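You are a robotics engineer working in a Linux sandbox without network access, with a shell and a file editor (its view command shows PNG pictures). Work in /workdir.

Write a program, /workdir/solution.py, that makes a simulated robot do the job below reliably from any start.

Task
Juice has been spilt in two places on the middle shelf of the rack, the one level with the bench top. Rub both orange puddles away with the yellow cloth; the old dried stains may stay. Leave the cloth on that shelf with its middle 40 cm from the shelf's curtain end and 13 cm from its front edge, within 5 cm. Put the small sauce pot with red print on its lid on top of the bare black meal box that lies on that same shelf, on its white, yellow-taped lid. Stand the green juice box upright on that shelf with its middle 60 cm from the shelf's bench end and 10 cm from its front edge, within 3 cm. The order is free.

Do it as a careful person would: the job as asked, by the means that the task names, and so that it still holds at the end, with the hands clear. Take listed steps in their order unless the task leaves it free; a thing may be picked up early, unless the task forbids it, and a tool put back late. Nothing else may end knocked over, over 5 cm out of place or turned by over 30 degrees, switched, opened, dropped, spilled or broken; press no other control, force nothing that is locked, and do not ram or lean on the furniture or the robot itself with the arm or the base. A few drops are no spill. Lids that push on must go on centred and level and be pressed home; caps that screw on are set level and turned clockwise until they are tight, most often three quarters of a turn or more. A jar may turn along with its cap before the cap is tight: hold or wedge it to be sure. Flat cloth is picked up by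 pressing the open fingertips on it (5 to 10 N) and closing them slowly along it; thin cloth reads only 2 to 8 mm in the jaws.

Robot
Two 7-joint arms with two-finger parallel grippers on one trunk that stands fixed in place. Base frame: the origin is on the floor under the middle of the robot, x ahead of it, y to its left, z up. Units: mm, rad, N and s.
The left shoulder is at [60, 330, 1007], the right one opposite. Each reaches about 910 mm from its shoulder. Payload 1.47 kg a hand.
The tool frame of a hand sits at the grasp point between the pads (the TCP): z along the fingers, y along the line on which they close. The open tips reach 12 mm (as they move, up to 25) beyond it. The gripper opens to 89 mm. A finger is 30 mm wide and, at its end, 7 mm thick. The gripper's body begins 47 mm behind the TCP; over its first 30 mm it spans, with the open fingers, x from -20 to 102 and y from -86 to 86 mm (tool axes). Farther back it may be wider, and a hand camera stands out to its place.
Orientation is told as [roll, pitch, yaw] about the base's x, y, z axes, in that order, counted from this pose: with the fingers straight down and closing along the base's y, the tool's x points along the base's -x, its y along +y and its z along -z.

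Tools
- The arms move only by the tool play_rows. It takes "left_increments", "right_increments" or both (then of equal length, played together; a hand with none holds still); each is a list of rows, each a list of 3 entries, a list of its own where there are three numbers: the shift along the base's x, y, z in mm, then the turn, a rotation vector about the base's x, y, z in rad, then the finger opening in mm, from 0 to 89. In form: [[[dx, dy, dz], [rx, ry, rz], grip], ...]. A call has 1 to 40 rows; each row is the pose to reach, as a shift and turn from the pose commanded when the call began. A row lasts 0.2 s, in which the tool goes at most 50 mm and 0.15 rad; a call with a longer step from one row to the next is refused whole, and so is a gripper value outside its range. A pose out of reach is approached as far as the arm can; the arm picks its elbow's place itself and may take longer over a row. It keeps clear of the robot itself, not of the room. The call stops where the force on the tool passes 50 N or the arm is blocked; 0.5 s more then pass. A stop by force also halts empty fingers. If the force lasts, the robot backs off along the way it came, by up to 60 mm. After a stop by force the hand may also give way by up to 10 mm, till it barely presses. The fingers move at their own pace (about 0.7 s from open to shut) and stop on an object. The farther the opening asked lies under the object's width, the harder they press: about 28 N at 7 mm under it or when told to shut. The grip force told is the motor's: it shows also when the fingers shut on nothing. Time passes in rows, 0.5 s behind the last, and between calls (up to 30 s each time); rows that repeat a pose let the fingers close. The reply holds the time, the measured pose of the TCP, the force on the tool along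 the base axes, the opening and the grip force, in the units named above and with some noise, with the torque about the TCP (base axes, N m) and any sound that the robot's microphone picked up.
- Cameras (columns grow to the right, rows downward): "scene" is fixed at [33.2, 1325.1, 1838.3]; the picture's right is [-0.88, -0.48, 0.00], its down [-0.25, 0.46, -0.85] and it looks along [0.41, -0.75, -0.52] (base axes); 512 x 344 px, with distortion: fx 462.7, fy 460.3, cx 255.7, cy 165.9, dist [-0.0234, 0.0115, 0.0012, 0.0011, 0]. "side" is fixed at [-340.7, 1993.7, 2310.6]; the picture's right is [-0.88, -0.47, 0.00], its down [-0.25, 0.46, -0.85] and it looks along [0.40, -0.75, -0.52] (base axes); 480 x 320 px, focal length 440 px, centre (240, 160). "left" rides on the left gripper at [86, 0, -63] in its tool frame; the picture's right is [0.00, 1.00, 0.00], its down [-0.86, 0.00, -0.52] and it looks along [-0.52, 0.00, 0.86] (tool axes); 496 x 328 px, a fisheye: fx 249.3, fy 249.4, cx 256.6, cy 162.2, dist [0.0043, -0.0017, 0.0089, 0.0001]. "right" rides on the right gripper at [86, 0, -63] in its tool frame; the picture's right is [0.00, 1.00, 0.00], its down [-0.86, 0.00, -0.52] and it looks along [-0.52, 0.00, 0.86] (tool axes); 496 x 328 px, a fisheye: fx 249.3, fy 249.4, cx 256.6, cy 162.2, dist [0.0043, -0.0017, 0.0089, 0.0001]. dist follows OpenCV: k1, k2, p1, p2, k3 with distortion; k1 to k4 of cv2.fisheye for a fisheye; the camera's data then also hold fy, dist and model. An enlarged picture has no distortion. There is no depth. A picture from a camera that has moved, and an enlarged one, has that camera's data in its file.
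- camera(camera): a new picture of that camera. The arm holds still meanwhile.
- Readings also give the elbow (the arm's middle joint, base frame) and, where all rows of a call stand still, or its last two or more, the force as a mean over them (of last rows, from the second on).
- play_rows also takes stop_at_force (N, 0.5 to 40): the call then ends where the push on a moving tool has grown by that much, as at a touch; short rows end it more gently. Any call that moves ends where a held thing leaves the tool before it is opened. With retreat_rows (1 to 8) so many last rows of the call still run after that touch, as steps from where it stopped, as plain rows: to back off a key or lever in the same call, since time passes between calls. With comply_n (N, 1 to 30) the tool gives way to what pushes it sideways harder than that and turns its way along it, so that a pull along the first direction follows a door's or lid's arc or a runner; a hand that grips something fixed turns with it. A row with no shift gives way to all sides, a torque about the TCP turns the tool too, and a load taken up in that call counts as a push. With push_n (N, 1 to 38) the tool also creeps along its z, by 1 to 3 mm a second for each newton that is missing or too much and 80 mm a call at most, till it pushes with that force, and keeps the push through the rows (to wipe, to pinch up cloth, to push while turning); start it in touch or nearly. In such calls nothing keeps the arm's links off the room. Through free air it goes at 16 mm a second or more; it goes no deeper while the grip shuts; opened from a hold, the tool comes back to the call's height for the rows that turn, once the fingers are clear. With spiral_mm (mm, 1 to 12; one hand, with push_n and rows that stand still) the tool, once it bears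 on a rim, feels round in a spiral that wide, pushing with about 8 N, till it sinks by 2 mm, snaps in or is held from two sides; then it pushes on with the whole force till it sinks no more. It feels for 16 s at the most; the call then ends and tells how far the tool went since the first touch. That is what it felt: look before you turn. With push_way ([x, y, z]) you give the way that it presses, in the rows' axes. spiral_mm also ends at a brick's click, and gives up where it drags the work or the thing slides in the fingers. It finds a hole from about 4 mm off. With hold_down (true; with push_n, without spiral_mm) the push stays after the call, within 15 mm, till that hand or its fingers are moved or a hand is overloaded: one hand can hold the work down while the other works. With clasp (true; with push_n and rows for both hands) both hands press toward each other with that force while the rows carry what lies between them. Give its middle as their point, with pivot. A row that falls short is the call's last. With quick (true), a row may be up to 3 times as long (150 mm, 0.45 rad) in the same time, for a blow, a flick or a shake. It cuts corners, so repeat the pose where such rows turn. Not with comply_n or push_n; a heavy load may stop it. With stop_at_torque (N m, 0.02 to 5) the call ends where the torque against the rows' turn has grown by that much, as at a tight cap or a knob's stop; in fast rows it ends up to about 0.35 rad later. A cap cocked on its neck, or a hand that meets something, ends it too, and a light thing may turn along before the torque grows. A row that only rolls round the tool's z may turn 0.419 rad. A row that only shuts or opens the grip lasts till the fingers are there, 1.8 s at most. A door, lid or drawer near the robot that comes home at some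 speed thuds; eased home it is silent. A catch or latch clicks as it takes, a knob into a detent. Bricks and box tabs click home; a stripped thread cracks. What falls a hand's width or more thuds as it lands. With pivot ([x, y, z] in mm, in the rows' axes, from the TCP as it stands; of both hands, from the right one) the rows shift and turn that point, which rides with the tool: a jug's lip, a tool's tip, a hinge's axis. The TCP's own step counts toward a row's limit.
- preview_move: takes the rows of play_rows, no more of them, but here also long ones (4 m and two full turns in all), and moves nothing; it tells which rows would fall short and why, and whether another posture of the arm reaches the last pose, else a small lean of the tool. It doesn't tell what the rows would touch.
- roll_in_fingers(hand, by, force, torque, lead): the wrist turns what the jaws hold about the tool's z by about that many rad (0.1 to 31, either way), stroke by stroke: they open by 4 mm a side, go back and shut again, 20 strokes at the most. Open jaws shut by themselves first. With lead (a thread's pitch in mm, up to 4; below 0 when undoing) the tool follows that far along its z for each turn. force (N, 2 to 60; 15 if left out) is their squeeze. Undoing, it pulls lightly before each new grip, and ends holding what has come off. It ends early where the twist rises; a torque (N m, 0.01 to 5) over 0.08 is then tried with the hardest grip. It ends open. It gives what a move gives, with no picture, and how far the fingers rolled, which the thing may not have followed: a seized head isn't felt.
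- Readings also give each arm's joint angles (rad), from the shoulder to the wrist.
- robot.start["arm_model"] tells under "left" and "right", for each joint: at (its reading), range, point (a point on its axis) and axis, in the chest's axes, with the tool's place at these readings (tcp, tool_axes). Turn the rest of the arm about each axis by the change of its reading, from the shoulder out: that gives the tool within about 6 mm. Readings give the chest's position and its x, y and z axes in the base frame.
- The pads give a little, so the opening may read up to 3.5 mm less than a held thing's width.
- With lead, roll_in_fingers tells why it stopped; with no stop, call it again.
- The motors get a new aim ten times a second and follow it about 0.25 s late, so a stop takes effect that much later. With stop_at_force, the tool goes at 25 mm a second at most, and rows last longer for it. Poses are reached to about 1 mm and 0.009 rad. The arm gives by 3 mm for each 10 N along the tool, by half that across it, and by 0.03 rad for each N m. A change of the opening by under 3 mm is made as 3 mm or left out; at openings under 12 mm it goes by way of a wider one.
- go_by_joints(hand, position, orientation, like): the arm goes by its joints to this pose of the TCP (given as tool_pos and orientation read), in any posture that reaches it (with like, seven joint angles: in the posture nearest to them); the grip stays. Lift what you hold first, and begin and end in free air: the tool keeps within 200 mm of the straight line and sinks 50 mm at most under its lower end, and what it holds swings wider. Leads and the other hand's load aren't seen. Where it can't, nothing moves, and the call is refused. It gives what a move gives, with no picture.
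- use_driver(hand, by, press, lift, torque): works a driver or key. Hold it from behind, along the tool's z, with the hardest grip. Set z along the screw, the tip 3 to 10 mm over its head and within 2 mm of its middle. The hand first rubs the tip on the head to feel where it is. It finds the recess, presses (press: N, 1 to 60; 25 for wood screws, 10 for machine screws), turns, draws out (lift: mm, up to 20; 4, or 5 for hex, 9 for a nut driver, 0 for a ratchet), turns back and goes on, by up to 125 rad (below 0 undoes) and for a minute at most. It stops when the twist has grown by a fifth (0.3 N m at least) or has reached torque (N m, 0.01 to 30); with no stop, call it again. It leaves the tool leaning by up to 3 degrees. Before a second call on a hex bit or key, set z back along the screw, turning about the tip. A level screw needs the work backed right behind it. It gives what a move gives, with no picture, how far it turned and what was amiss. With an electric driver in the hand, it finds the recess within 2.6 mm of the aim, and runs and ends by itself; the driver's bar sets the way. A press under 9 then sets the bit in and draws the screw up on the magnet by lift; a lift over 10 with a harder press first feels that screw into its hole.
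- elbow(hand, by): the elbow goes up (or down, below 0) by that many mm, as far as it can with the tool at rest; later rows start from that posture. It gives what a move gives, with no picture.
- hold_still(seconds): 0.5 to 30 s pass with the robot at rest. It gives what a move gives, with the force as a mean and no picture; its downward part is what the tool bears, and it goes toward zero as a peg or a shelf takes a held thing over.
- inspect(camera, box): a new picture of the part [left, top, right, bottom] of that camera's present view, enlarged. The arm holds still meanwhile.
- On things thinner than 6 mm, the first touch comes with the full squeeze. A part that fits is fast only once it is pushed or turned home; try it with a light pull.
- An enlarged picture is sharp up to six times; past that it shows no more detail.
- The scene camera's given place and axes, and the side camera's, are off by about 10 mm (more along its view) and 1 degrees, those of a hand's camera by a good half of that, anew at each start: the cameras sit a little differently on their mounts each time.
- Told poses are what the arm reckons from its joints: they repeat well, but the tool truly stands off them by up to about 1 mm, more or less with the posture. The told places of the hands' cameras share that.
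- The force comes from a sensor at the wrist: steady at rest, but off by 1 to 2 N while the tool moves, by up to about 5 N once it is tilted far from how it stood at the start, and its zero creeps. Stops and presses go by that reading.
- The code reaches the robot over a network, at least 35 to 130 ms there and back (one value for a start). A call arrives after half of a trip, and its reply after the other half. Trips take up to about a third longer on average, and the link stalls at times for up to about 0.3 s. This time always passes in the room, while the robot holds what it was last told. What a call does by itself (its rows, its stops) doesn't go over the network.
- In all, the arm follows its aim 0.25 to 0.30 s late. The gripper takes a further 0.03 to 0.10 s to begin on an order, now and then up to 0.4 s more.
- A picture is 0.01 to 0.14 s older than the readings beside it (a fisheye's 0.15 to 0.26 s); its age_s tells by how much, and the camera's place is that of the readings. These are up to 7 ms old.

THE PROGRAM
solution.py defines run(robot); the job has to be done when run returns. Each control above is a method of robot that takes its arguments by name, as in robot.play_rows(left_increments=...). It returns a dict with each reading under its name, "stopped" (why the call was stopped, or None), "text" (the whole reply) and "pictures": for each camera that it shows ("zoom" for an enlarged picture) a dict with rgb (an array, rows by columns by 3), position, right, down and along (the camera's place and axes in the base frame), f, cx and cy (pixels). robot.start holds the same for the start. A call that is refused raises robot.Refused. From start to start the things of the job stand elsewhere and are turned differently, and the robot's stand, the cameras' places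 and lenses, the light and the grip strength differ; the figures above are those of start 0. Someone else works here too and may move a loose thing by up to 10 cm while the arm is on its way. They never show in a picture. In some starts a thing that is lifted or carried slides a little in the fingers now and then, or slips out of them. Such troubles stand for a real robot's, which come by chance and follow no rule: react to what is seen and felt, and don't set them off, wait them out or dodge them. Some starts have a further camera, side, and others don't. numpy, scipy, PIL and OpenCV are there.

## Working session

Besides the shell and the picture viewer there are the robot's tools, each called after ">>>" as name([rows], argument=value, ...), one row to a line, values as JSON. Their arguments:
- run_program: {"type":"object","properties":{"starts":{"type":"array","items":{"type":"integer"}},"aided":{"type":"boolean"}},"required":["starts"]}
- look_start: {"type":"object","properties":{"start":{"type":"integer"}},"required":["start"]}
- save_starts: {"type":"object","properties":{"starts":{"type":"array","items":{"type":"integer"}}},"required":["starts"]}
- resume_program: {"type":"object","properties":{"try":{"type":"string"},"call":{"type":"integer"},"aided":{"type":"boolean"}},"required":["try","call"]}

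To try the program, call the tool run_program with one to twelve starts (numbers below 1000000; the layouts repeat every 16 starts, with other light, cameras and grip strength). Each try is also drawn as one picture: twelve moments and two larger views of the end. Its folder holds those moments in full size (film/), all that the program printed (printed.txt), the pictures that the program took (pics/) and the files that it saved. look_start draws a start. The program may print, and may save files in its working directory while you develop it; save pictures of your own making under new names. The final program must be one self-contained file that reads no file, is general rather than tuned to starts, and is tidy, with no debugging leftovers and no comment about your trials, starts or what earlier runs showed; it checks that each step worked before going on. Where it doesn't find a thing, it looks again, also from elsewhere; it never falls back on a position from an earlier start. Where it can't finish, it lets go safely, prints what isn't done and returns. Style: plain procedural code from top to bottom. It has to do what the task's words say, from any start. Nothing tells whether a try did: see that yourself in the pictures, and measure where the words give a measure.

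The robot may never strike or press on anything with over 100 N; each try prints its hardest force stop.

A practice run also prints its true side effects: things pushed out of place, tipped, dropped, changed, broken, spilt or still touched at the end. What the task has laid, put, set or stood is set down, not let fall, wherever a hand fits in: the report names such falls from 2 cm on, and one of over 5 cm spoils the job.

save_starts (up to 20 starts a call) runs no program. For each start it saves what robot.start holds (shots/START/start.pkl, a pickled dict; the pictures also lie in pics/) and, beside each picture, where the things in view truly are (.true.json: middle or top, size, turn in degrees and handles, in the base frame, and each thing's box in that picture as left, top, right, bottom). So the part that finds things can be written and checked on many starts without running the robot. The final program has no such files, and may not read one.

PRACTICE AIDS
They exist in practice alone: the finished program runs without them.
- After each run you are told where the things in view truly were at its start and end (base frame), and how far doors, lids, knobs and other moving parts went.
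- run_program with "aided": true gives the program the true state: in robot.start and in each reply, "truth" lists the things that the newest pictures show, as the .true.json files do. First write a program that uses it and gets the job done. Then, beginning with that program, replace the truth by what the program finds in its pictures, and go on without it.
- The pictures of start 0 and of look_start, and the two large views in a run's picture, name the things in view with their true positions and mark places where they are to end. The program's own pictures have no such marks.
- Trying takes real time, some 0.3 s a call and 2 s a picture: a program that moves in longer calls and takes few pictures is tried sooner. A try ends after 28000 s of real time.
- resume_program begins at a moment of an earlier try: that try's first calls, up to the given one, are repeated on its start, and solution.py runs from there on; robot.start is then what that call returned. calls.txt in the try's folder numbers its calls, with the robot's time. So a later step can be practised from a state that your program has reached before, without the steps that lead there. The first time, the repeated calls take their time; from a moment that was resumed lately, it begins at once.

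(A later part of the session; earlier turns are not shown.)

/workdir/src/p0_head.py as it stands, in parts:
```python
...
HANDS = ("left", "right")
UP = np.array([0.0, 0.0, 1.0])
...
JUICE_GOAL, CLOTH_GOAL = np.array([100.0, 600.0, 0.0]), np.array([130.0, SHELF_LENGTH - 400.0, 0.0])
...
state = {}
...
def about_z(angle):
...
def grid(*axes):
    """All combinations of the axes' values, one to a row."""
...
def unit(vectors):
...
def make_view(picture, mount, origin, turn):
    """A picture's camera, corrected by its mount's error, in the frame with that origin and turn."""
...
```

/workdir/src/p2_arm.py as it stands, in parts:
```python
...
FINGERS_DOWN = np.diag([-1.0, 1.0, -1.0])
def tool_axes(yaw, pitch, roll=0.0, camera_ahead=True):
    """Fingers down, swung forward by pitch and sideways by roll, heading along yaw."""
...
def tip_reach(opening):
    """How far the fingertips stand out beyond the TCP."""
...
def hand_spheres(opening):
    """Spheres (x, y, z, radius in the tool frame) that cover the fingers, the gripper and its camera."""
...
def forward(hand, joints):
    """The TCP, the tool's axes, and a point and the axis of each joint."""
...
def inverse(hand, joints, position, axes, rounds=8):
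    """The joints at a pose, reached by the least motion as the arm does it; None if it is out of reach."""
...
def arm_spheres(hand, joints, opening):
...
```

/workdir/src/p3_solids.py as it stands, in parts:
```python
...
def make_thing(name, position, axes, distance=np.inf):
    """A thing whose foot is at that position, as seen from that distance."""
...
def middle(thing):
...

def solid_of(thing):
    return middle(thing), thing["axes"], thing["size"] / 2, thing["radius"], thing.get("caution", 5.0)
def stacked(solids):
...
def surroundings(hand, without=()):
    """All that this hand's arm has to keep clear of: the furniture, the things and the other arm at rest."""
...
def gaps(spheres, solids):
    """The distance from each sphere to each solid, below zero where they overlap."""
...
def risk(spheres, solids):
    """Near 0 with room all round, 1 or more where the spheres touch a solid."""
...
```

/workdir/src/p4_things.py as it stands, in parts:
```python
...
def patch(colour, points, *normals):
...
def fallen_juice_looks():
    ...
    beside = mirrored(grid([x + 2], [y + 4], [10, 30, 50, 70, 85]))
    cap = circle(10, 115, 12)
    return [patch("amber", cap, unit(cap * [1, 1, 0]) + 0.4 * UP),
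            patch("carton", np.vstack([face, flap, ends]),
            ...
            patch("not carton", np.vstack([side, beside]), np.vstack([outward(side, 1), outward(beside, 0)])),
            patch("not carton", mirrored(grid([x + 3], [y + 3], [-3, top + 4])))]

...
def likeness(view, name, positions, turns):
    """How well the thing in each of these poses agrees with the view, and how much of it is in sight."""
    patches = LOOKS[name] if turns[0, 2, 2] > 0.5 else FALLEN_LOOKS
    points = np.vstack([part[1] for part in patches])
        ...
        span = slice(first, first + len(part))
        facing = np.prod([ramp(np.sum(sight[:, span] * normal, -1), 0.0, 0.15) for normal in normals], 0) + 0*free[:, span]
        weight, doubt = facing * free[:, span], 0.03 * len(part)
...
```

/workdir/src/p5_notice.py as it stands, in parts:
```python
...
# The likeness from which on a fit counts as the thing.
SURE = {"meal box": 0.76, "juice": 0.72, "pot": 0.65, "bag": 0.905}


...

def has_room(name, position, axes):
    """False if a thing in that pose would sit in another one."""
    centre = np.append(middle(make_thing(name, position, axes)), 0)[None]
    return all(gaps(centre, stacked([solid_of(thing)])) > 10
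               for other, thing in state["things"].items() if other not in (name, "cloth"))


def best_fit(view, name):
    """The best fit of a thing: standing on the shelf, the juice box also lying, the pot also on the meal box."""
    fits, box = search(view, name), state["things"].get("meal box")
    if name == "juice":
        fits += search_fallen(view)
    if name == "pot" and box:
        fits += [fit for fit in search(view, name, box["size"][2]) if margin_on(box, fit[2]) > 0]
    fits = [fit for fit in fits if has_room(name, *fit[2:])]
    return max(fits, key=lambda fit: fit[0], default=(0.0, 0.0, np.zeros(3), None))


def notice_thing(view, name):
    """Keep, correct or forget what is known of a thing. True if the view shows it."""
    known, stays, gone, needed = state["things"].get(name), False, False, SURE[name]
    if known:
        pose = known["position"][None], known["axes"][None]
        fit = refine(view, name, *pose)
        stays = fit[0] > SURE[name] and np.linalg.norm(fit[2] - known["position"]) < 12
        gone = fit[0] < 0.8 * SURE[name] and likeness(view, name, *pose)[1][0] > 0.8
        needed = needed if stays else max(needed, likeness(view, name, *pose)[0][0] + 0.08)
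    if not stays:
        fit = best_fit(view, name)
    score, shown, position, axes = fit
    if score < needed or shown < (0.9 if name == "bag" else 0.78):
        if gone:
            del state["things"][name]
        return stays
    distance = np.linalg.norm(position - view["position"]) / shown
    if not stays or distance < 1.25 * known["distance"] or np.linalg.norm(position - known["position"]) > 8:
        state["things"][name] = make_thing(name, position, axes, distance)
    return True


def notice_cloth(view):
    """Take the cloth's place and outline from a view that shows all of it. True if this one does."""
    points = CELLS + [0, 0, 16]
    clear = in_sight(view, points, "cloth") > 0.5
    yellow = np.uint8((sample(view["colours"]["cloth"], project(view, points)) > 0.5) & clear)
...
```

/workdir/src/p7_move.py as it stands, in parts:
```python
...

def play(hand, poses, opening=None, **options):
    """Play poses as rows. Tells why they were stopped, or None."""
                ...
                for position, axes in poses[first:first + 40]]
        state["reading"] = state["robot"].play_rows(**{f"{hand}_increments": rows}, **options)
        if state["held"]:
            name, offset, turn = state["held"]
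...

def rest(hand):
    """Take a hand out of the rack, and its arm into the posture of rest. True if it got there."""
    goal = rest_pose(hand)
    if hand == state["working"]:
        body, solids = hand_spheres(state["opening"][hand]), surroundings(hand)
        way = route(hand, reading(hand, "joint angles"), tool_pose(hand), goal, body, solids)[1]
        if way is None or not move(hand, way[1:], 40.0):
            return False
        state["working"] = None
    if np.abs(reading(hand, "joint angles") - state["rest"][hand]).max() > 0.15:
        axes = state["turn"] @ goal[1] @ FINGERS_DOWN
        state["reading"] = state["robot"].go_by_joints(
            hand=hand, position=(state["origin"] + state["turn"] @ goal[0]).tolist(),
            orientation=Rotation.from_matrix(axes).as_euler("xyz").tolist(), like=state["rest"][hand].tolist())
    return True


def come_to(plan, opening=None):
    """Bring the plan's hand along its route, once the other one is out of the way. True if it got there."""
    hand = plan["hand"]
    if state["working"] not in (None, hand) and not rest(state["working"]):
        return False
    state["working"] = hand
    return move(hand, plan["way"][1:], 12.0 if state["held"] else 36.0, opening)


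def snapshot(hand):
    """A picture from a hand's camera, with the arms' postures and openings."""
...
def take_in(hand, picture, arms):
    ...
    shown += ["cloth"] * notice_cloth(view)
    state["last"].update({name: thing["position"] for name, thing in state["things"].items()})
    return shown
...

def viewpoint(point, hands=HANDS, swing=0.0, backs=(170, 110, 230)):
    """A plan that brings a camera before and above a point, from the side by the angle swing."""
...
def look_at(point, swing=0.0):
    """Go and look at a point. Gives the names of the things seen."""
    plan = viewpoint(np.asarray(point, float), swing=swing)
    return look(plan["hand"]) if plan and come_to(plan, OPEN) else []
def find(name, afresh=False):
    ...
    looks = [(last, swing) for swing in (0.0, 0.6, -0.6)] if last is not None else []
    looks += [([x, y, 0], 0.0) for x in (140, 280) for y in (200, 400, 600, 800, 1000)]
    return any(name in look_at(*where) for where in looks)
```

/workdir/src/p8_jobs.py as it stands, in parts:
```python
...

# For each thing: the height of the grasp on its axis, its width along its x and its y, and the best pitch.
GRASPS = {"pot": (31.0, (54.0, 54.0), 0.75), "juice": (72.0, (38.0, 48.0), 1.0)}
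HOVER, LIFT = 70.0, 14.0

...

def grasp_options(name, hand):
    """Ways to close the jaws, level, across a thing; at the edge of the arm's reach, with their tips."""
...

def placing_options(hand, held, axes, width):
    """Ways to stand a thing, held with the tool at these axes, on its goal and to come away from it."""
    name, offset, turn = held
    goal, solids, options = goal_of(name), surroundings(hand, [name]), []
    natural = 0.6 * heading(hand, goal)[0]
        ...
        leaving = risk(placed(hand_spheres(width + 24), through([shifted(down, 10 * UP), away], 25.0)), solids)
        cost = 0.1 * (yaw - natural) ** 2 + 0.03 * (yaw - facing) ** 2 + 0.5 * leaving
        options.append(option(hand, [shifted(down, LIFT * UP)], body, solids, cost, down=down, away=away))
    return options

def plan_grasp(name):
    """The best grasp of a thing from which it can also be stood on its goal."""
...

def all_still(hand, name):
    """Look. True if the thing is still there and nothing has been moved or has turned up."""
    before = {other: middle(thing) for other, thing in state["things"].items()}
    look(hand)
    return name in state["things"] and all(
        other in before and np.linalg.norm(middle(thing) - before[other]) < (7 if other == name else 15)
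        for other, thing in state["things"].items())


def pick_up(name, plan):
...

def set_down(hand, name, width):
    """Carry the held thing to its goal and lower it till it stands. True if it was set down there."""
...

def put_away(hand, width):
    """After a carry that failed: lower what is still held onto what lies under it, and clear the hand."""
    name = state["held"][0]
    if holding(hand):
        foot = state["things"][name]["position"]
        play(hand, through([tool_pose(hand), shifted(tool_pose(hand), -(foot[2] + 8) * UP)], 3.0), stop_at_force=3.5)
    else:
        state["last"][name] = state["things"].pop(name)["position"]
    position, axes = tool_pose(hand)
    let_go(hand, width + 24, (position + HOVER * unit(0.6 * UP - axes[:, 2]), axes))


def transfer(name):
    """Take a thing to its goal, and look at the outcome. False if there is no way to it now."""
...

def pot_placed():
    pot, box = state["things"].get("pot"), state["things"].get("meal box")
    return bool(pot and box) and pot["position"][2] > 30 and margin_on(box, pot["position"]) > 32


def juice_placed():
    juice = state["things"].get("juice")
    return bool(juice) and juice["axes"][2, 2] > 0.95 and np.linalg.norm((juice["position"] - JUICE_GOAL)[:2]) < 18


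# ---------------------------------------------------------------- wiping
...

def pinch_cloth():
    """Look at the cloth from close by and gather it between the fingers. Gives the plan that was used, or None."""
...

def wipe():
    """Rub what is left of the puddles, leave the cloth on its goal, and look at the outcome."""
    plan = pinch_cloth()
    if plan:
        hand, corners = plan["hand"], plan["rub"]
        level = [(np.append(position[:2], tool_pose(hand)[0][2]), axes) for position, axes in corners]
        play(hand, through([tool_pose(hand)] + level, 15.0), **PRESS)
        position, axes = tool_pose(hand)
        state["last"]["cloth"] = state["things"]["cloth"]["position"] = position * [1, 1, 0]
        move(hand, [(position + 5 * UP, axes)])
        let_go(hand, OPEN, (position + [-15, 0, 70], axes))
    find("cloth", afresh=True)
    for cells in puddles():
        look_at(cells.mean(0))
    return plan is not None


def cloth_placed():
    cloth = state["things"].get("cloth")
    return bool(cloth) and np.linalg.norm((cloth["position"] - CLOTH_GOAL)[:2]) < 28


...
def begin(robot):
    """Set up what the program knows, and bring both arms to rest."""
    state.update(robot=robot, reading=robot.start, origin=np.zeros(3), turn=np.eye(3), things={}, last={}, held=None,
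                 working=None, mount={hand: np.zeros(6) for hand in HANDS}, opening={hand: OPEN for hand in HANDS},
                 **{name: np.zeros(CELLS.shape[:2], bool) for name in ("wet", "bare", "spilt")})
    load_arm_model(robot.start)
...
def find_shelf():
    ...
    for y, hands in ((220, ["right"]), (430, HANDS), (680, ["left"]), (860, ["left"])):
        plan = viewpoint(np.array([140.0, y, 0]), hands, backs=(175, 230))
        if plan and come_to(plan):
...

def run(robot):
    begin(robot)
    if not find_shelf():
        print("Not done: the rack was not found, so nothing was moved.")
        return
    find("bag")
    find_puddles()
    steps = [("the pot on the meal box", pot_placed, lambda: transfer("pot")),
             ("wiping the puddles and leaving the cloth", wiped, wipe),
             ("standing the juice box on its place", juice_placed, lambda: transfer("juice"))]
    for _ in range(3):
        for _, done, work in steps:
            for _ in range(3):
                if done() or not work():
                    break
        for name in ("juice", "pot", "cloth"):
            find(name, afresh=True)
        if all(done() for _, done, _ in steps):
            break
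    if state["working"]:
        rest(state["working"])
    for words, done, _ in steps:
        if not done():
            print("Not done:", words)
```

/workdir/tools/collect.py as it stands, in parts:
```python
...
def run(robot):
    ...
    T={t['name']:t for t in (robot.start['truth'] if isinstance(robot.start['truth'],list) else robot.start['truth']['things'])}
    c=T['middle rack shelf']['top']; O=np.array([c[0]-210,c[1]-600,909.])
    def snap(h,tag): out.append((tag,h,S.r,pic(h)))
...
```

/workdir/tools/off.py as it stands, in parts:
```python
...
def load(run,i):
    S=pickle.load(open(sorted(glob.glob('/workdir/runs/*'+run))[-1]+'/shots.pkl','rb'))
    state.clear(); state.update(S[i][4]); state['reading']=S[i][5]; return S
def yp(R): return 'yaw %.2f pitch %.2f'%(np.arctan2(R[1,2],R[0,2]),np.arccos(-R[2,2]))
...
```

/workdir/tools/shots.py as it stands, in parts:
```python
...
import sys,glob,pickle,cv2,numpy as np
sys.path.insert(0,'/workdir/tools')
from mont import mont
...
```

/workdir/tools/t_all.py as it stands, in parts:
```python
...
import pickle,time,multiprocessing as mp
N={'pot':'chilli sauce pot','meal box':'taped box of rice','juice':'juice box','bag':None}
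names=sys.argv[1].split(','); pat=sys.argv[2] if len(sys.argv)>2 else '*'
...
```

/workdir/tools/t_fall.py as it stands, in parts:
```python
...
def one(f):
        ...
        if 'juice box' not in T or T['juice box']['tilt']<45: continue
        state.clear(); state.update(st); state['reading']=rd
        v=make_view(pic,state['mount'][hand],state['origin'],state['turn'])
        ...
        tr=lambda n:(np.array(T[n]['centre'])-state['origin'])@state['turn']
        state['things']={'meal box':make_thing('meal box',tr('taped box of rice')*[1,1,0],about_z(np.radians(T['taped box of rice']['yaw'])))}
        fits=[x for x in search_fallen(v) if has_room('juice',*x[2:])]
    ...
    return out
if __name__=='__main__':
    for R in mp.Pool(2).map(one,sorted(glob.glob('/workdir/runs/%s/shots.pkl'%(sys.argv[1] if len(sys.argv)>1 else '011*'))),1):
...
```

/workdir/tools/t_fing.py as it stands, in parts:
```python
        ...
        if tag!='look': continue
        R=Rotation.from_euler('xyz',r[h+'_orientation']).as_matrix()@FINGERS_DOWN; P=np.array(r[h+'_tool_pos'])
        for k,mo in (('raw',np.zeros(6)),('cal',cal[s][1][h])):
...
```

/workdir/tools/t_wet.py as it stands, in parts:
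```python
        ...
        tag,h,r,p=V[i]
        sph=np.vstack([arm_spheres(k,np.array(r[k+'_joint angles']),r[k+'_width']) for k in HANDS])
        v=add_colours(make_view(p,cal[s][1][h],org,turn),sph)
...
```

```bash
cd /workdir && cat > /tmp/e3.py <<'E'
import sys; sys.path.insert(0,'/workdir/tools')
from ed import *
sub('p4_things.py',' for normal in normals], 0) + 0*free[:, span]',' for normal in normals], 0)')
sub('p4_things.py','''            patch("not carton", mirrored(grid([x + 3], [y + 3], [-3, top + 4])))]''','''            patch("not carton", corners, outward(corners, 0))]''')
sub('p4_things.py','''    cap = circle(10, 115, 12)
''','''    cap, corners = circle(10, 115, 12), mirrored(grid([x + 3], [y + 3], [-3, top + 4]))
''')
sub('p3_solids.py','''def solid_of(thing):''','''def standing(axes):
    return axes[2, 2] > 0.8


def solid_of(thing):''')
sub('p4_things.py','patches = LOOKS[name] if turns[0, 2, 2] > 0.5 else FALLEN_LOOKS','patches = LOOKS[name] if standing(turns[0]) else FALLEN_LOOKS')
sub('p5_notice.py','''SURE = {"meal box": 0.76, "juice": 0.72, "pot": 0.65, "bag": 0.905}
''','''SURE, SURE_FALLEN = {"meal box": 0.78, "juice": 0.7, "pot": 0.68, "bag": 0.905}, 0.84
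''')
redef('p5_notice.py','has_room','''
def has_room(name, position, axes):
    """False if a thing in that pose would fall off the front edge or sit in another one."""
    centre = np.append(middle(make_thing(name, position, axes)), 0)[None]
    return centre[0, 0] > 12 and all(gaps(centre, stacked([solid_of(thing)])) > 10
                                     for other, thing in state["things"].items() if other not in (name, "cloth"))
''')
redef('p5_notice.py','best_fit','''
def best_fit(view, name):
    """The best fit of a thing: on the shelf, the pot also on the meal box, a lost juice box also lying."""
    fits, box, known = search(view, name), state["things"].get("meal box"), state["things"].get(name)
    if name == "pot" and box:
        fits += [fit for fit in search(view, name, box["size"][2]) if margin_on(box, fit[2]) > 0]
    fits = [fit for fit in fits if fit[0] > SURE[name]]
    if name == "juice" and not fits and name in state["last"] and not (known and standing(known["axes"])):
        fits = [fit for fit in search_fallen(view) if fit[0] > SURE_FALLEN]
    return max((fit for fit in fits if has_room(name, *fit[2:])), key=lambda fit: fit[0], default=None)
''')
redef('p5_notice.py','notice_thing','''
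def notice_thing(view, name):
    """Keep, correct or forget what is known of a thing. True if the view shows it."""
    known, least_shown, needed = state["things"].get(name), 0.9 if name == "bag" else 0.78, SURE[name]
    if known:
        pose, sure = (known["position"][None], known["axes"][None]), needed if standing(known["axes"]) else SURE_FALLEN
        score, shown, position, axes = refine(view, name, *pose)
        shift, distance = np.linalg.norm(position - known["position"]), np.linalg.norm(position - view["position"])
        if score > 0.95 * sure and shift < 12:
            if score > sure and shown > least_shown and (distance / shown < 1.25 * known["distance"] or shift > 8):
                state["things"][name] = make_thing(name, position, axes, distance / shown)
            return True
        (score_there,), (shown_there,) = likeness(view, name, *pose)
        needed = max(needed, score_there + 0.08)
        if score < 0.8 * sure and shown_there > 0.8:
            del state["things"][name]
    fit = best_fit(view, name)
    if fit is None:
        return False
    score, shown, position, axes = fit
    leap = np.linalg.norm(position - state["last"].get(name, position)) > 150
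    if score < max(needed, SURE[name] + 0.08 * leap) or shown < least_shown:
        return False
    state["things"][name] = make_thing(name, position, axes, np.linalg.norm(position - view["position"]) / shown)
    return True
''')

# moving
sub('p7_move.py','''        state["reading"] = state["robot"].play_rows(**{f"{hand}_increments": rows}, **options)
        if state["held"]:''','''        if not call("play_rows", **{f"{hand}_increments": rows}, **options):
            return "refused"
        if state["held"]:''')
sub('p7_move.py','''def play(hand''','''def call(control, **arguments):
    """Use one of the robot's controls and keep its readings. False if it is refused."""
    try:
        state["reading"] = getattr(state["robot"], control)(**arguments)
    except state["robot"].Refused:
        return False
    return True


def play(hand''')
redef('p7_move.py','rest','''
def rest(hand):
    """Take a hand out of the rack, and its arm into the posture of rest. True if it is out."""
    position, axes = rest_pose(hand)
    if hand == state["working"]:
        here, body, solids = tool_pose(hand), hand_spheres(state["opening"][hand]), surroundings(hand)
        outside = np.array([position[0], (here[0][1] + position[1]) / 2, position[2] - 60])
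        ways = (route(hand, reading(hand, "joint angles"), here, goal, body, solids)[1]
                for goal in ((position, axes), (position, here[1]), (outside, here[1])))
        way = next((way for way in ways if way), None)
        if way is None or not move(hand, way[1:], 40.0):
            return False
        state["working"] = None
    if np.abs(reading(hand, "joint angles") - state["rest"][hand]).max() > 0.15:
        call("go_by_joints", hand=hand, position=(state["origin"] + state["turn"] @ position).tolist(),
             orientation=Rotation.from_matrix(state["turn"] @ axes @ FINGERS_DOWN).as_euler("xyz").tolist(),
             like=state["rest"][hand].tolist())
    return True


def planned(planner, *arguments):
    """A planner's plan. If there is none from where the working hand is, that hand goes to rest first."""
    plan = planner(*arguments)
    if plan is None and state["working"] and rest(state["working"]):
        plan = planner(*arguments)
    return plan
''')
sub('p7_move.py','def viewpoint(point, hands=HANDS, swing=0.0, backs','def viewpoint(point, swing=0.0, hands=HANDS, backs')
sub('p7_move.py','plan = viewpoint(np.asarray(point, float), swing=swing)','plan = planned(viewpoint, np.asarray(point, float), swing)')
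sub('p7_move.py','for x in (140, 280) for y in (200, 400, 600, 800, 1000)]','for y in (200, 400, 600, 800, 1000) for x in (140, 280)]')
sub('p8_jobs.py','plan = viewpoint(np.array([140.0, y, 0]), hands, backs=(175, 230))','plan = viewpoint(np.array([140.0, y, 0]), 0.0, hands, (175, 230))')

# grasping
sub('p8_jobs.py','''# For each thing: the height of the grasp on its axis, its width along its x and its y, and the best pitch.
GRASPS = {"pot": (31.0, (54.0, 54.0), 0.75), "juice": (72.0, (38.0, 48.0), 1.0)}
''','''# For each thing: the height of the grasp on its axis, and the hand's best pitch.
GRASPS = {"pot": (31.0, 0.75), "juice": (72.0, 1.0)}
''')
redef('p8_jobs.py','grasp_options','''
def grasp_sides(name, bearing):
    """The headings from which the jaws can close, level, across a thing, each with the thing's width."""
    thing = state["things"][name]
    if name == "pot":
        return [(yaw, thing["size"][0]) for yaw in bearing + np.arange(-1.65, 1.7, 0.15)]
    return [(np.arctan2(side * x, -side * y), width) for side in (1, -1)
            for (x, y, z), width in zip(thing["axes"].T, thing["size"][:2]) if abs(z) < 0.5]


def grasp_options(name, hand):
    """Ways to take a thing between the jaws; at the edge of the arm's reach, between their tips."""
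    thing, solids, options = state["things"][name], surroundings(hand), []
    (height, best_pitch), floor, pitches = GRASPS[name], thing["position"][2], np.arange(0.45, 1.3, 0.1)
    if not standing(thing["axes"]):
        height, best_pitch, floor, pitches = 80.0, 0.45, 0.0, np.arange(0.15, 0.8, 0.1)
    point = thing["position"] + height * thing["axes"][:, 2]
    bearing, distance = heading(hand, point)
    for yaw, width in grasp_sides(name, bearing):
        for pitch, lean, room, short in grid(pitches, [1.0, 0.5], [30, 16], [0, 8, 15] if distance > REACH - 40 else [0]):
            axes = tool_axes(yaw, pitch)
            under = tip_reach(width) * np.cos(pitch) + 16 * np.sin(pitch)
            grasp = np.append(point[:2], max(point[2], floor + under + 5.5)) - short * about_z(yaw)[:, 0], axes
            if abs(yaw - 0.6 * bearing) > 2.0 or not within_reach(hand, grasp):
                continue
            hover = shifted(grasp, HOVER * unit((1 - lean) * UP - lean * axes[:, 2]))
            cost = (0.1 * (yaw - 0.6 * bearing) ** 2 + 0.6 * (pitch - best_pitch) ** 2 + 0.05 * (1 - lean)
                    + 0.01 * (30 - room) + 0.012 * short + 0.15 * bearing ** 2 + 0.05 * (hand != state["working"]))
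            options.append(option(hand, [hover, grasp], hand_spheres(width + room), solids, cost,
                                  width=width, opening=width + room))
    return options
''')
redef('p8_jobs.py','goal_of','''
def goal_of(spot):
    """A spot on the shelf or, for None, the middle of the meal box's lid."""
    if spot is not None:
        return spot
    box = state["things"]["meal box"]
    return box["position"] + box["size"][2] * UP
''')
sub('p8_jobs.py','def placing_options(hand, held, axes, width):','def placing_options(hand, held, axes, width, goal):')
sub('p8_jobs.py','goal, solids, options = goal_of(name), surroundings(hand, [name]), []','solids, options = surroundings(hand, [name]), []')
sub('p8_jobs.py','0.03 * (yaw - facing) ** 2','0.06 * (1 - np.cos(yaw - facing))')
redef('p8_jobs.py','plan_grasp','''
def plan_grasp(name, spot):
    """The best grasp of a thing from which it can also be stood on its goal."""
    costs = {}

    def placing_cost(grasp):
        hand, width, pose = grasp["hand"], grasp["width"], grasp["corners"][-1]
        held = hold_of(name, pose)
        key = hand, width, tuple(held[2][:, 2].round(2))
        if key not in costs:
            options = sorted(placing_options(hand, held, pose[1], width, goal_of(spot)), key=lambda way: way["cost"])
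            costs[key] = min(way["cost"] + in_reach(way, state["rest"][hand]) for way in options[:8])
        return costs[key]

    return best_option([grasp for hand in HANDS for grasp in grasp_options(name, hand)], placing_cost)
''')
E
python3 /tmp/e3.py && python3 - <<'E'
import sys; sys.path.insert(0,'/workdir/tools')
from off import *
load('010_start37',12)
print(state['model']['left']['range'].T, state['model']['right']['range'].T, state['rest'], sep='\n')
print({k:t['position'] for k,t in state['things'].items()}, state['working'], shoulder('left'))
E
```

```text
[[-3.05 -2.02 -3.05 -0.05 -3.05 -1.66 -3.05]
 [ 3.05  2.06  3.05  3.16  3.05  3.11  3.05]]
[[-3.05 -2.02 -3.05 -0.05 -3.05 -1.66 -3.05]
 [ 3.05  2.06  3.05  3.16  3.05  3.11  3.05]]
{'left': array([-0.03, -1.14, -0.07,  2.54, -0.02,  1.09, -0.08]), 'right': array([-0.03, -1.14, -0.07,  2.54, -0.02,  1.09, -0.08])}
{'meal box': array([ 56.7, 204.4,   0. ]), 'juice': array([103.58, 599.26,   0.  ]), 'pot': array([ 56.29, 203.2 ,  50.  ]), 'bag': array([297., 135.,   0.]), 'cloth': array([131.59, 801.34,   0.  ])} left [-489.25  683.15   96.7 ]
```

```bash
cd /workdir && cat > /tmp/e4.py <<'E'
import sys; sys.path.insert(0,'/workdir/tools')
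from ed import *
sub('p5_notice.py','''    if name == "juice" and not fits and name in state["last"] and not (known and standing(known["axes"])):''','''    if name == "juice" and not fits and name in state["doubted"]:''')
sub('p5_notice.py','''    fits, box, known = search(view, name), state["things"].get("meal box"), state["things"].get(name)''','''    fits, box = search(view, name), state["things"].get("meal box")''')
sub('p5_notice.py','''            del state["things"][name]
''','''            del state["things"][name]
            state["doubted"].add(name)
''')
sub('p7_move.py','''    state["last"].update(''','''    state["doubted"] -= set(shown)
    state["last"].update(''')
redef('p7_move.py','find','''
def sure_of(name):
    return name in state["things"] and name not in state["doubted"]


def find(name):
    """Look for a thing till it is sure: where it was, from several sides, then all along the shelf."""
    last = state["last"].get(name)
    looks = [(last, swing) for swing in (0.0, 0.6, -0.6)] if last is not None else []
    looks += [([x, y, 0], 0.0) for y in (200, 400, 600, 800, 1000) for x in (140, 280)]
    return sure_of(name) or any(name in look_at(*where) for where in looks)


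def find_again(*names):
    """Look afresh at things that may have moved. True if all are found."""
    state["doubted"].update(names)
    return all([find(name) for name in names])
''')
sub('p8_jobs.py','''# For each thing: the height of the grasp on its axis, and the hand's best pitch.
GRASPS = {"pot": (31.0, 0.75), "juice": (72.0, 1.0)}
HOVER, LIFT = 70.0, 14.0
''','''# For each thing: the height of the grasp on its axis and the hand's best pitch; how high it is carried.
GRASPS, LIFT = {"pot": (31.0, 0.75), "juice": (68.0, 1.0)}, {"pot": 16.0, "juice": 22.0}
HOVER = 70.0
''')
sub('p8_jobs.py','[shifted(down, LIFT * UP)]','[shifted(down, LIFT[name] * UP)]')
redef('p8_jobs.py','all_still','''
def all_still(hand, name):
    """Look. True if the thing is seen where it was, and nothing else has been moved or has turned up."""
    before = {other: middle(thing) for other, thing in state["things"].items()}
    state["doubted"].add(name)
    return name in look(hand) and all(
        other in before and np.linalg.norm(middle(thing) - before[other]) < (7 if other == name else 15)
        for other, thing in state["things"].items())
''')
redef('p8_jobs.py','set_down','''
def set_down(hand, width, spot):
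    """Carry the held thing to its goal and lower it till it stands. True if it was set down there."""
    name = state["held"][0]
    if not move(hand, [shifted(tool_pose(hand), LIFT[name] * UP)], 7.0):
        return False
    for _ in range(4):
        goal = goal_of(spot)
        plan = best_option(placing_options(hand, state["held"], tool_pose(hand)[1], width, goal))
        if plan is None or not come_to(plan) or not holding(hand):
            return False
        look(hand)
        if spot is None and not sure_of("meal box"):
            return False
        if np.linalg.norm(goal_of(spot) - goal) < 10:
            play(hand, through([tool_pose(hand), shifted(plan["down"], -6 * UP)], 2.0), stop_at_force=3.5)
            if state["reading"]["stopped"] and holding(hand):
                let_go(hand, width + 24, plan["away"])
                state["things"][name]["position"][2] = goal[2]
                return True
            return False
    return False
''')
redef('p8_jobs.py','put_away','''
def put_away(hand, width):
    """After a carry that failed: lower what is still held onto what lies under it, and clear the hand."""
    name = state["held"][0]
    if holding(hand):
        depth = state["things"][name]["position"][2] + 8
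        play(hand, through([tool_pose(hand), shifted(tool_pose(hand), -depth * UP)], 3.0), stop_at_force=3.5)
    else:
        state["things"][name]["position"][2] = 0.0
    position, axes = tool_pose(hand)
    let_go(hand, width + 24, (position + HOVER * unit(0.6 * UP - axes[:, 2]), axes))
''')
redef('p8_jobs.py','transfer','''
def transfer(name, spot):
    """Take a thing to its goal, and look at the outcome. False if there is no way to it now."""
    for _ in range(8):
        plan = planned(plan_grasp, name, spot) if find(name) and (spot is not None or find("meal box")) else None
        if plan is None:
            return False
        if pick_up(name, plan):
            if not set_down(plan["hand"], plan["width"], spot):
                put_away(plan["hand"], plan["width"])
            state["last"][name] = middle(state["things"][name]) * [1, 1, 0]
            return find_again(name)
    return False


def spot_aside():
    """A spot for the juice box, as near to its goal as can be, that leaves a way to the pot; or None."""
    juice, spots = state["things"]["juice"], JUICE_GOAL + grid([0, 90], np.arange(-450, 451, 75), [0])
    for spot in spots[np.argsort(np.linalg.norm(spots - JUICE_GOAL, axis=1), kind="stable")]:
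        room = risk(np.append(spot + 36 * UP, 35)[None], surroundings("left", ["juice", "shelf"])) < 0.1
        state["things"]["juice"] = make_thing("juice", spot, np.eye(3))
        frees = room and plan_grasp("pot", None)
        state["things"]["juice"] = juice
        if frees and plan_grasp("juice", spot):
            return spot
    return None


def place_pot():
    """Put the pot on the meal box; if the juice box bars the way, move that first."""
    if transfer("pot", None):
        return True
    spot = spot_aside() if all(map(sure_of, ("pot", "meal box", "juice"))) else None
    return spot is not None and transfer("juice", spot)


def place_juice():
    return transfer("juice", JUICE_GOAL)
''')
redef('p8_jobs.py','pot_placed','''
def pot_placed():
    pot, box = state["things"].get("pot"), state["things"].get("meal box")
    return sure_of("pot") and bool(box) and pot["position"][2] > 30 and margin_on(box, pot["position"]) > 32
''')
redef('p8_jobs.py','juice_placed','''
def juice_placed():
    juice = state["things"].get("juice")
    return sure_of("juice") and standing(juice["axes"]) and np.linalg.norm((juice["position"] - JUICE_GOAL)[:2]) < 18
''')
redef('p8_jobs.py','pinch_cloth','''
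def plan_wipe():
    return best_option([way for hand in HANDS for way in wipe_options(hand)], rubbing_cost)


def come_over_cloth():
    """Bring a hand over the cloth, and see from there that it still lies under it. Gives the plan, or None."""
    for _ in range(5):
        plan = planned(plan_wipe) if find("cloth") else None
        if plan is None or not come_to(plan, OPEN):
            return None
        before = state["things"]["cloth"]["position"]
        state["doubted"].add("cloth")
        if "cloth" in look(plan["hand"]) and np.linalg.norm(state["things"]["cloth"]["position"] - before) < 15:
            return plan
    return None


def pinch_cloth(plan):
    """Press the open fingertips on the cloth and close them slowly. True if it is between them."""
    hand, (hover, over) = plan["hand"], plan["corners"]
    if move(hand, [over], 25.0) and play(hand, through([over, shifted(over, -45 * UP)], 6.0), stop_at_force=6):
        play(hand, [tool_pose(hand)] * 4, **PRESS)
        rows = [[[0, 0, 0], [0, 0, 0], float(opening)] for opening in np.maximum(np.linspace(85, -13, 23), 0)]
        state["opening"][hand] = 0.0
        if call("play_rows", **{f"{hand}_increments": rows}, **PRESS) and reading(hand, "width") > 2.5:
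            return True
    let_go(hand, OPEN, hover)
    return False
''')
redef('p8_jobs.py','wipe','''
def wipe():
    """Rub what is left of the puddles, leave the cloth on its goal, and look at the outcome."""
    plan = come_over_cloth()
    if plan is None:
        return False
    if pinch_cloth(plan):
        hand = plan["hand"]
        level = [(np.append(position[:2], tool_pose(hand)[0][2]), axes) for position, axes in plan["rub"]]
        play(hand, through([tool_pose(hand)] + level, 15.0), **PRESS)
        position, axes = tool_pose(hand)
        state["last"]["cloth"] = state["things"]["cloth"]["position"] = position * [1, 1, 0]
        move(hand, [(position + 5 * UP, axes)])
        let_go(hand, OPEN, (position + [-15, 0, 70], axes))
    found = find_again("cloth")
    for cells in puddles():
        look_at(cells.mean(0))
    return found
''')
redef('p8_jobs.py','cloth_placed','''
def cloth_placed():
    return sure_of("cloth") and np.linalg.norm((state["things"]["cloth"]["position"] - CLOTH_GOAL)[:2]) < 28
''')
sub('p8_jobs.py','''things={}, last={}, held=None,
                 working=None, mount={hand: np.zeros(6) for hand in HANDS}, opening={hand: OPEN for hand in HANDS},
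''','''held=None, working=None,
                 things={}, last={}, doubted=set(),
                 mount={hand: np.zeros(6) for hand in HANDS}, opening={hand: OPEN for hand in HANDS},
''')
redef('p8_jobs.py','run','''
def run(robot):
    begin(robot)
    if not find_shelf():
        print("Not done: the rack was not found, so nothing was moved.")
        return
    for name in ("bag", "meal box", "pot", "juice"):
        find(name)
    find_puddles()
    steps = [("wiping the puddles away and leaving the cloth in its place", wiped, wipe),
             ("putting the pot on the meal box", pot_placed, place_pot),
             ("standing the juice box in its place", juice_placed, place_juice)]
    for _ in range(3):
        for _, done, work in steps:
            for _ in range(4):
                if done() or not work():
                    break
        find_again("juice", "pot", "cloth")
        if all(done() for _, done, _ in steps):
            break
    if state["working"]:
        rest(state["working"])
    for words, done, _ in steps:
        if not done():
            print("Not done:", words)
''')
E
python3 /tmp/e4.py && sed -i "s/state.update(S\[i\]\[4\]);/state.update(S[i][4]); state.setdefault('doubted',set());/" tools/off.py && sed -i "s/state.update(st);/state.update(st); state.setdefault('doubted',set());/" tools/t_all.py tools/t_fall.py tools/showfit.py && cat > /tmp/f.py <<'E'
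import sys; sys.path.insert(0,'/workdir/tools')
from dev import *
import pickle,multiprocessing as mp
cv2.setNumThreads(1)
def one(f):
    S=pickle.load(open(f,'rb')); out=[]
    for i,(hand,pic,arms,T,st,rd) in enumerate(S[:24]):
        if not T: continue
        T={x['name']:x for x in (T if isinstance(T,list) else T['things'])}
        if 'juice box' not in T or T['juice box']['tilt']>45 or st['held']: continue
        state.clear(); state.update(st); state['reading']=rd
        v=make_view(pic,state['mount'][hand],state['origin'],state['turn'])
        add_colours(v,np.vstack([arm_spheres(*a) for a in arms]))
        up=search(v,'juice')
        if up and up[0][0]>.7: continue
        fits=[x for x in search_fallen(v) if has_room('juice',*x[2:]) and x[1]>.78]
        if fits: out.append((round(float(max(x[0] for x in fits)),2),f.split('/')[-2],i))
    return out
print(sorted(sum(mp.Pool(2).map(one,sorted(glob.glob('/workdir/runs/*/shots.pkl')),1),[]))[::-1][:10])
E
OMP_NUM_THREADS=1 OPENBLAS_NUM_THREADS=1 python3 /tmp/f.py; OMP_NUM_THREADS=1 OPENBLAS_NUM_THREADS=1 python3 tools/t_fall.py | cut -c1-330
```

```text
[(0.68, '011_start61', 13), (0.55, '011_start62', 20), (0.46, '010_start42', 7), (0.4, '010_start38', 8)]
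49 [(27, 0.96, 2, -12, 17, 234), (26, 0.94, 5, -15, 17, 319), (34, 0.94, 4, -15, 17, 321), (39, 0.94, 3, -14, 17, 304), (24, 0.93, 5, -13, 17, 332), (30, 0.91, 4, -13, 17, 336), (35, 0.89, 6, -16, 17, 358), (23, 0.88, 4, -14, 17, 350), (32, 0.82, 4, -16, 17, 416), (31, 0.76, 6, -21, 17, 487), (33, 0.7, 7, -20, 17, 554)]
56 [(21, 0.93, 2, 105, 21, 359), (27, 0.89, 1, 105, 21, 352), (26, 0.85, 4, 105, 21, 347), (25, 0.84, 5, 109, 21, 488), (38, 0.82, 5, 110, 21, 521), (28, 0.8, 4, 102, 21, 457), (49, 0.8, 9, 111, 21, 371), (32, 0.79, 17, 120, 21, 324), (23, 0.75, 5, 96, 21, 467)]
61 [(45, 0.96, 2, 1, 17, 369), (46, 0.96, 1, 0, 17, 312), (41, 0.92, 3, 0, 17, 328), (37, 0.9, 3, 1, 17, 343), (38, 0.9, 4, 0, 17, 345), (34, 0.89, 3, 0, 17, 353), (36, 0.88, 5, 0, 17, 343), (42, 0.88, 5, -1, 17, 385), (40, 0.86, 4, 2, 17, 380), (62, 0.86, 4, 4, 17, 526), (63, 0.86, 4, -1, 17, 387), (32, 0.85, 2, 0, 17, 353), (3
62 [(35, 0.96, 1, 14, 17, 358), (36, 0.96, 3, 12, 17, 487), (25, 0.91, 2, 14, 17, 277), (28, 0.9, 6, 12, 17, 365), (26, 0.88, 6, 12, 17, 264), (27, 0.88, 6, 13, 17, 376), (30, 0.88, 5, 13, 17, 389), (29, 0.87, 3, 14, 17, 407), (31, 0.87, 8, 6, 17, 502), (53, 0.87, 10, 12, 17, 379)]
```

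```bash
cd /workdir && sed -i 's/"bag": 0.905}, 0.84/"bag": 0.905}, 0.8/' src/p5_notice.py && cat > tools/stress.py <<'E'
# python3 tools/stress.py fallen|pot|juice|box N
from off import *
import multiprocessing as mp, json
cv2.setNumThreads(1)
def layout(L):
    T=json.load(open(sorted(glob.glob('/workdir/shots/%d/pics/*scene*.true.json'%L))[0])); T=T if isinstance(T,list) else T['things']
    return {x['name']:x for x in T}
def setup(L):
    load('010_start37',3); T=layout(L); c=T['middle rack shelf']; c=np.array(c.get('centre',c.get('top')))
    state['origin']=np.array([c[0]-210,c[1]-600,909.]); state['turn']=np.eye(3)
    P=lambda n:(np.array(T[n]['centre'])-state['origin'])*[1,1,0]
    state['things']={'meal box':make_thing('meal box',P('taped box of rice'),about_z(np.radians(T['taped box of rice']['yaw'])),1),'pot':make_thing('pot',P('chilli sauce pot'),np.eye(3),1),
      'juice':make_thing('juice',np.array([201.,460,0]),np.eye(3),1),'bag':make_thing('bag',np.array([298.,136,0]),np.eye(3),1),'cloth':{**state['things']['cloth'],'position':np.array([130.,800,0])}}
    state['reading']=dict(state['reading']); state['working']=None
    for h in HANDS: put(h,state['rest'][h])
def put(h,j):
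    p,R,_,_=forward(h,j); r=state['reading']; r[h+'_joint angles']=j; r[h+'_tool_pos']=state['origin']+p; r[h+'_orientation']=Rotation.from_matrix(R@FINGERS_DOWN).as_euler('xyz')
def run_to(h,corners):
    j=reading(h,'joint angles')
    for p in through([tool_pose(h)]+corners):
        j=inverse(h,j,*p,30)
        if j is None: return False
    put(h,j); return True
def sim(name,spot):
    g=plan_grasp(name,spot)
    if g is None: return 'nograsp'
    h=g['hand']; state['working']=h
    if not run_to(h,g['way'][1:]+g['corners'][1:]): return 'ik'
    held=hold_of(name,tool_pose(h)); run_to(h,[shifted(tool_pose(h),LIFT[name]*UP)]); state['held']=held
    p=best_option(placing_options(h,held,tool_pose(h)[1],g['width'],goal_of(spot))); state['held']=None
    if p is None: return 'noplace'
    run_to(h,p['way'][1:]+[p['down'],p['away']]); state['things'][name]=make_thing(name,goal_of(spot),p['down'][1]@held[2],1)
    here=tool_pose(h); position,axes=rest_pose(h); outside=np.array([position[0],(here[0][1]+position[1])/2,position[2]-60])
    out=[k for k,goal in enumerate(((position,axes),(position,here[1]),(outside,here[1]))) if route(h,reading(h,'joint angles'),here,goal,hand_spheres(70),surroundings(h))[1]][:1]
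    put(h,state['rest'][h]); state['working']=None
    return 'ok %s g%.2f p%.2f'%(h[0],g['total'],p['total'])+('' if out==[0] else ' out%s'%out)
def free(name,skip=()):
    t=state['things'][name]; s=t['size']
    pts=grid(np.linspace(-.5,.5,7),np.linspace(-.5,.5,7),[.1,.5,.9])*s if name!='pot' else circle(27,16)
    W=t['position']+pts@t['axes'].T
    return W[:,0].min()>3 and gaps(np.c_[W,np.zeros(len(W))],surroundings('left',[name,'shelf',*skip])).min()>3
def one(k):
    r=np.random.default_rng(k); L=k%16; mode=sys.argv[1]
    while True:
        setup(L); T=state['things']
        if mode in('fallen','juice'): T['pot']['position']=goal_of(None)
        if mode=='fallen':
            f=r.random(); c=np.array([201,460,0])*f+(1-f)*JUICE_GOAL; a=(k//2*137.5)%360; z,A=FALLEN[int(r.random()<.25)]; R=about_z(np.radians(a))@A
            T['juice']=make_thing('juice',c+20*R[:,2]+z*UP,R,1); n='juice'; tag='a%d z%d'%((a+180)%360-180,z)
        else:
            n={'box':'meal box'}.get(mode,mode); a=r.random()*6.283; d=r.uniform(50,100); T[n]['position']=T[n]['position']+[d*np.cos(a),d*np.sin(a),0]; tag=''
        if free(n): break
    tag='%d L%d %s %s'%(k,L,middle(T[n])[:2].round(),tag); t=time.time()
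    if mode in('fallen','juice'): res=sim('juice',JUICE_GOAL)
    else:
        res=sim('pot',None)
        if res=='nograsp':
            s=spot_aside(); res='NOASIDE' if s is None else 'aside %s: '%s[:2]+sim('juice',s)+' / '+sim('pot',None)
        if np.linalg.norm(T['juice']['position']-JUICE_GOAL)>1: res+=' | '+sim('juice',JUICE_GOAL)
    return tag,res,round(time.time()-t)
if __name__=='__main__':
    R=mp.Pool(2).map(one,eval(sys.argv[2]),1); import re
    bad=[r for r in R if re.search('no|NO|ik|aside|out|[gp][1-9]\.',r[1]) or len(sys.argv)>3]
    if sys.argv[1]=='fallen': bad.sort(key=lambda r:int(r[0].split(' a')[1].split()[0]))
    for r in bad: print(*r)
    print(len(R),'tried; listed',len(bad),'max time',max(r[2] for r in R))
E
ls shots | tr '\n' ' '; ls shots/3/pics | head -4; export OMP_NUM_THREADS=1 OPENBLAS_NUM_THREADS=1; time python3 tools/stress.py fallen 'range(48)' all
```

```text
0 1 10 11 12 13 14 15 2 3 4 5 6 7 8 9 000_left.json
000_left.png
000_left.true.json
000_right.json
8 L8 [ 55. 541.] a-170 z18 ok l g0.43 p0.22 3
9 L9 [110. 464.] a-170 z18 ok l g0.42 p0.24 3
24 L8 [ 65. 514.] a-150 z18 ok r g0.43 p0.20 out[1] 4
25 L9 [132. 422.] a-150 z18 nograsp 0
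40 L8 [123. 437.] a-130 z18 ok r g0.44 p0.26 out[1] 6
41 L9 [ 62. 522.] a-130 z18 ok r g0.50 p0.20 out[1] 6
14 L14 [147. 414.] a-117 z18 ok r g0.53 p0.30 out[1] 7
15 L15 [133. 433.] a-117 z18 ok r g1.01 p0.59 out[1] 6
30 L14 [114. 489.] a-97 z18 ok r g0.59 p0.27 out[1] 6
31 L15 [158. 427.] a-97 z18 nograsp 0
4 L4 [150. 461.] a-85 z18 nograsp 1
5 L5 [188. 409.] a-85 z18 nograsp 0
46 L14 [209. 396.] a-77 z22 nograsp 0
47 L15 [192. 419.] a-77 z18 nograsp 0
20 L4 [162. 489.] a-65 z18 ok l g0.84 p0.38 8
21 L5 [212. 419.] a-65 z18 nograsp 0
36 L4 [174. 519.] a-45 z18 ok l g0.76 p0.77 8
37 L5 [227. 446.] a-45 z18 nograsp 1
10 L10 [263. 424.] a-32 z22 nograsp 1
11 L11 [180. 540.] a-32 z18 ok l g0.90 p0.34 4
26 L10 [227. 514.] a-12 z22 nograsp 1
27 L11 [248. 485.] a-12 z18 nograsp 0
0 L0 [243. 511.] a0 z18 nograsp 0
1 L1 [231. 528.] a0 z18 ok l g0.91 p1.05 8
42 L10 [256. 502.] a7 z18 ok l g1.41 p1.36 9
43 L11 [244. 519.] a7 z22 nograsp 1
16 L0 [231. 548.] a20 z18 nograsp 1
17 L1 [260. 509.] a20 z22 nograsp 1
32 L0 [177. 628.] a40 z18 ok l g1.69 p0.29 8
33 L1 [205. 589.] a40 z18 ok l g1.02 p0.85 7
6 L6 [202. 587.] a52 z18 nograsp 0
7 L7 [211. 575.] a52 z18 nograsp 0
22 L6 [161. 624.] a72 z22 ok l g0.80 p0.22 out[1] 8
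23 L7 [194. 578.] a72 z18 nograsp 0
38 L6 [146. 611.] a92 z22 ok l g0.56 p0.20 out[1] 7
39 L7 [147. 609.] a92 z18 nograsp 1
12 L12 [105. 641.] a105 z18 ok l g0.50 p0.27 10
13 L13 [167. 555.] a105 z18 ok l g0.51 p0.19 4
28 L12 [141. 545.] a125 z18 ok l g0.43 p0.18 6
29 L13 [ 60. 658.] a125 z18 ok l g0.73 p0.20 4
2 L2 [ 68. 617.] a137 z18 ok l g0.36 p0.18 4
3 L3 [123. 541.] a137 z18 ok l g0.38 p0.18 4
44 L12 [ 76. 589.] a145 z18 ok l g0.37 p0.16 4
45 L13 [ 93. 565.] a145 z18 ok l g0.36 p0.18 4
18 L2 [ 67. 574.] a157 z18 ok l g0.35 p0.19 3
19 L3 [ 69. 571.] a157 z18 ok l g0.36 p0.19 3
34 L2 [ 70. 536.] a177 z18 ok l g0.37 p0.21 4
35 L3 [ 55. 556.] a177 z18 ok l g0.37 p0.20 4
48 tried; listed 48 max time 10/workdir/tools/stress.py:63: SyntaxWarning: invalid escape sequence '\.'
  bad=[r for r in R if re.search('no|NO|ik|aside|out|[gp][1-9]\.',r[1]) or len(sys.argv)>3]

real	1m27.245s
user	2m50.214s
sys	0m0.298s
```

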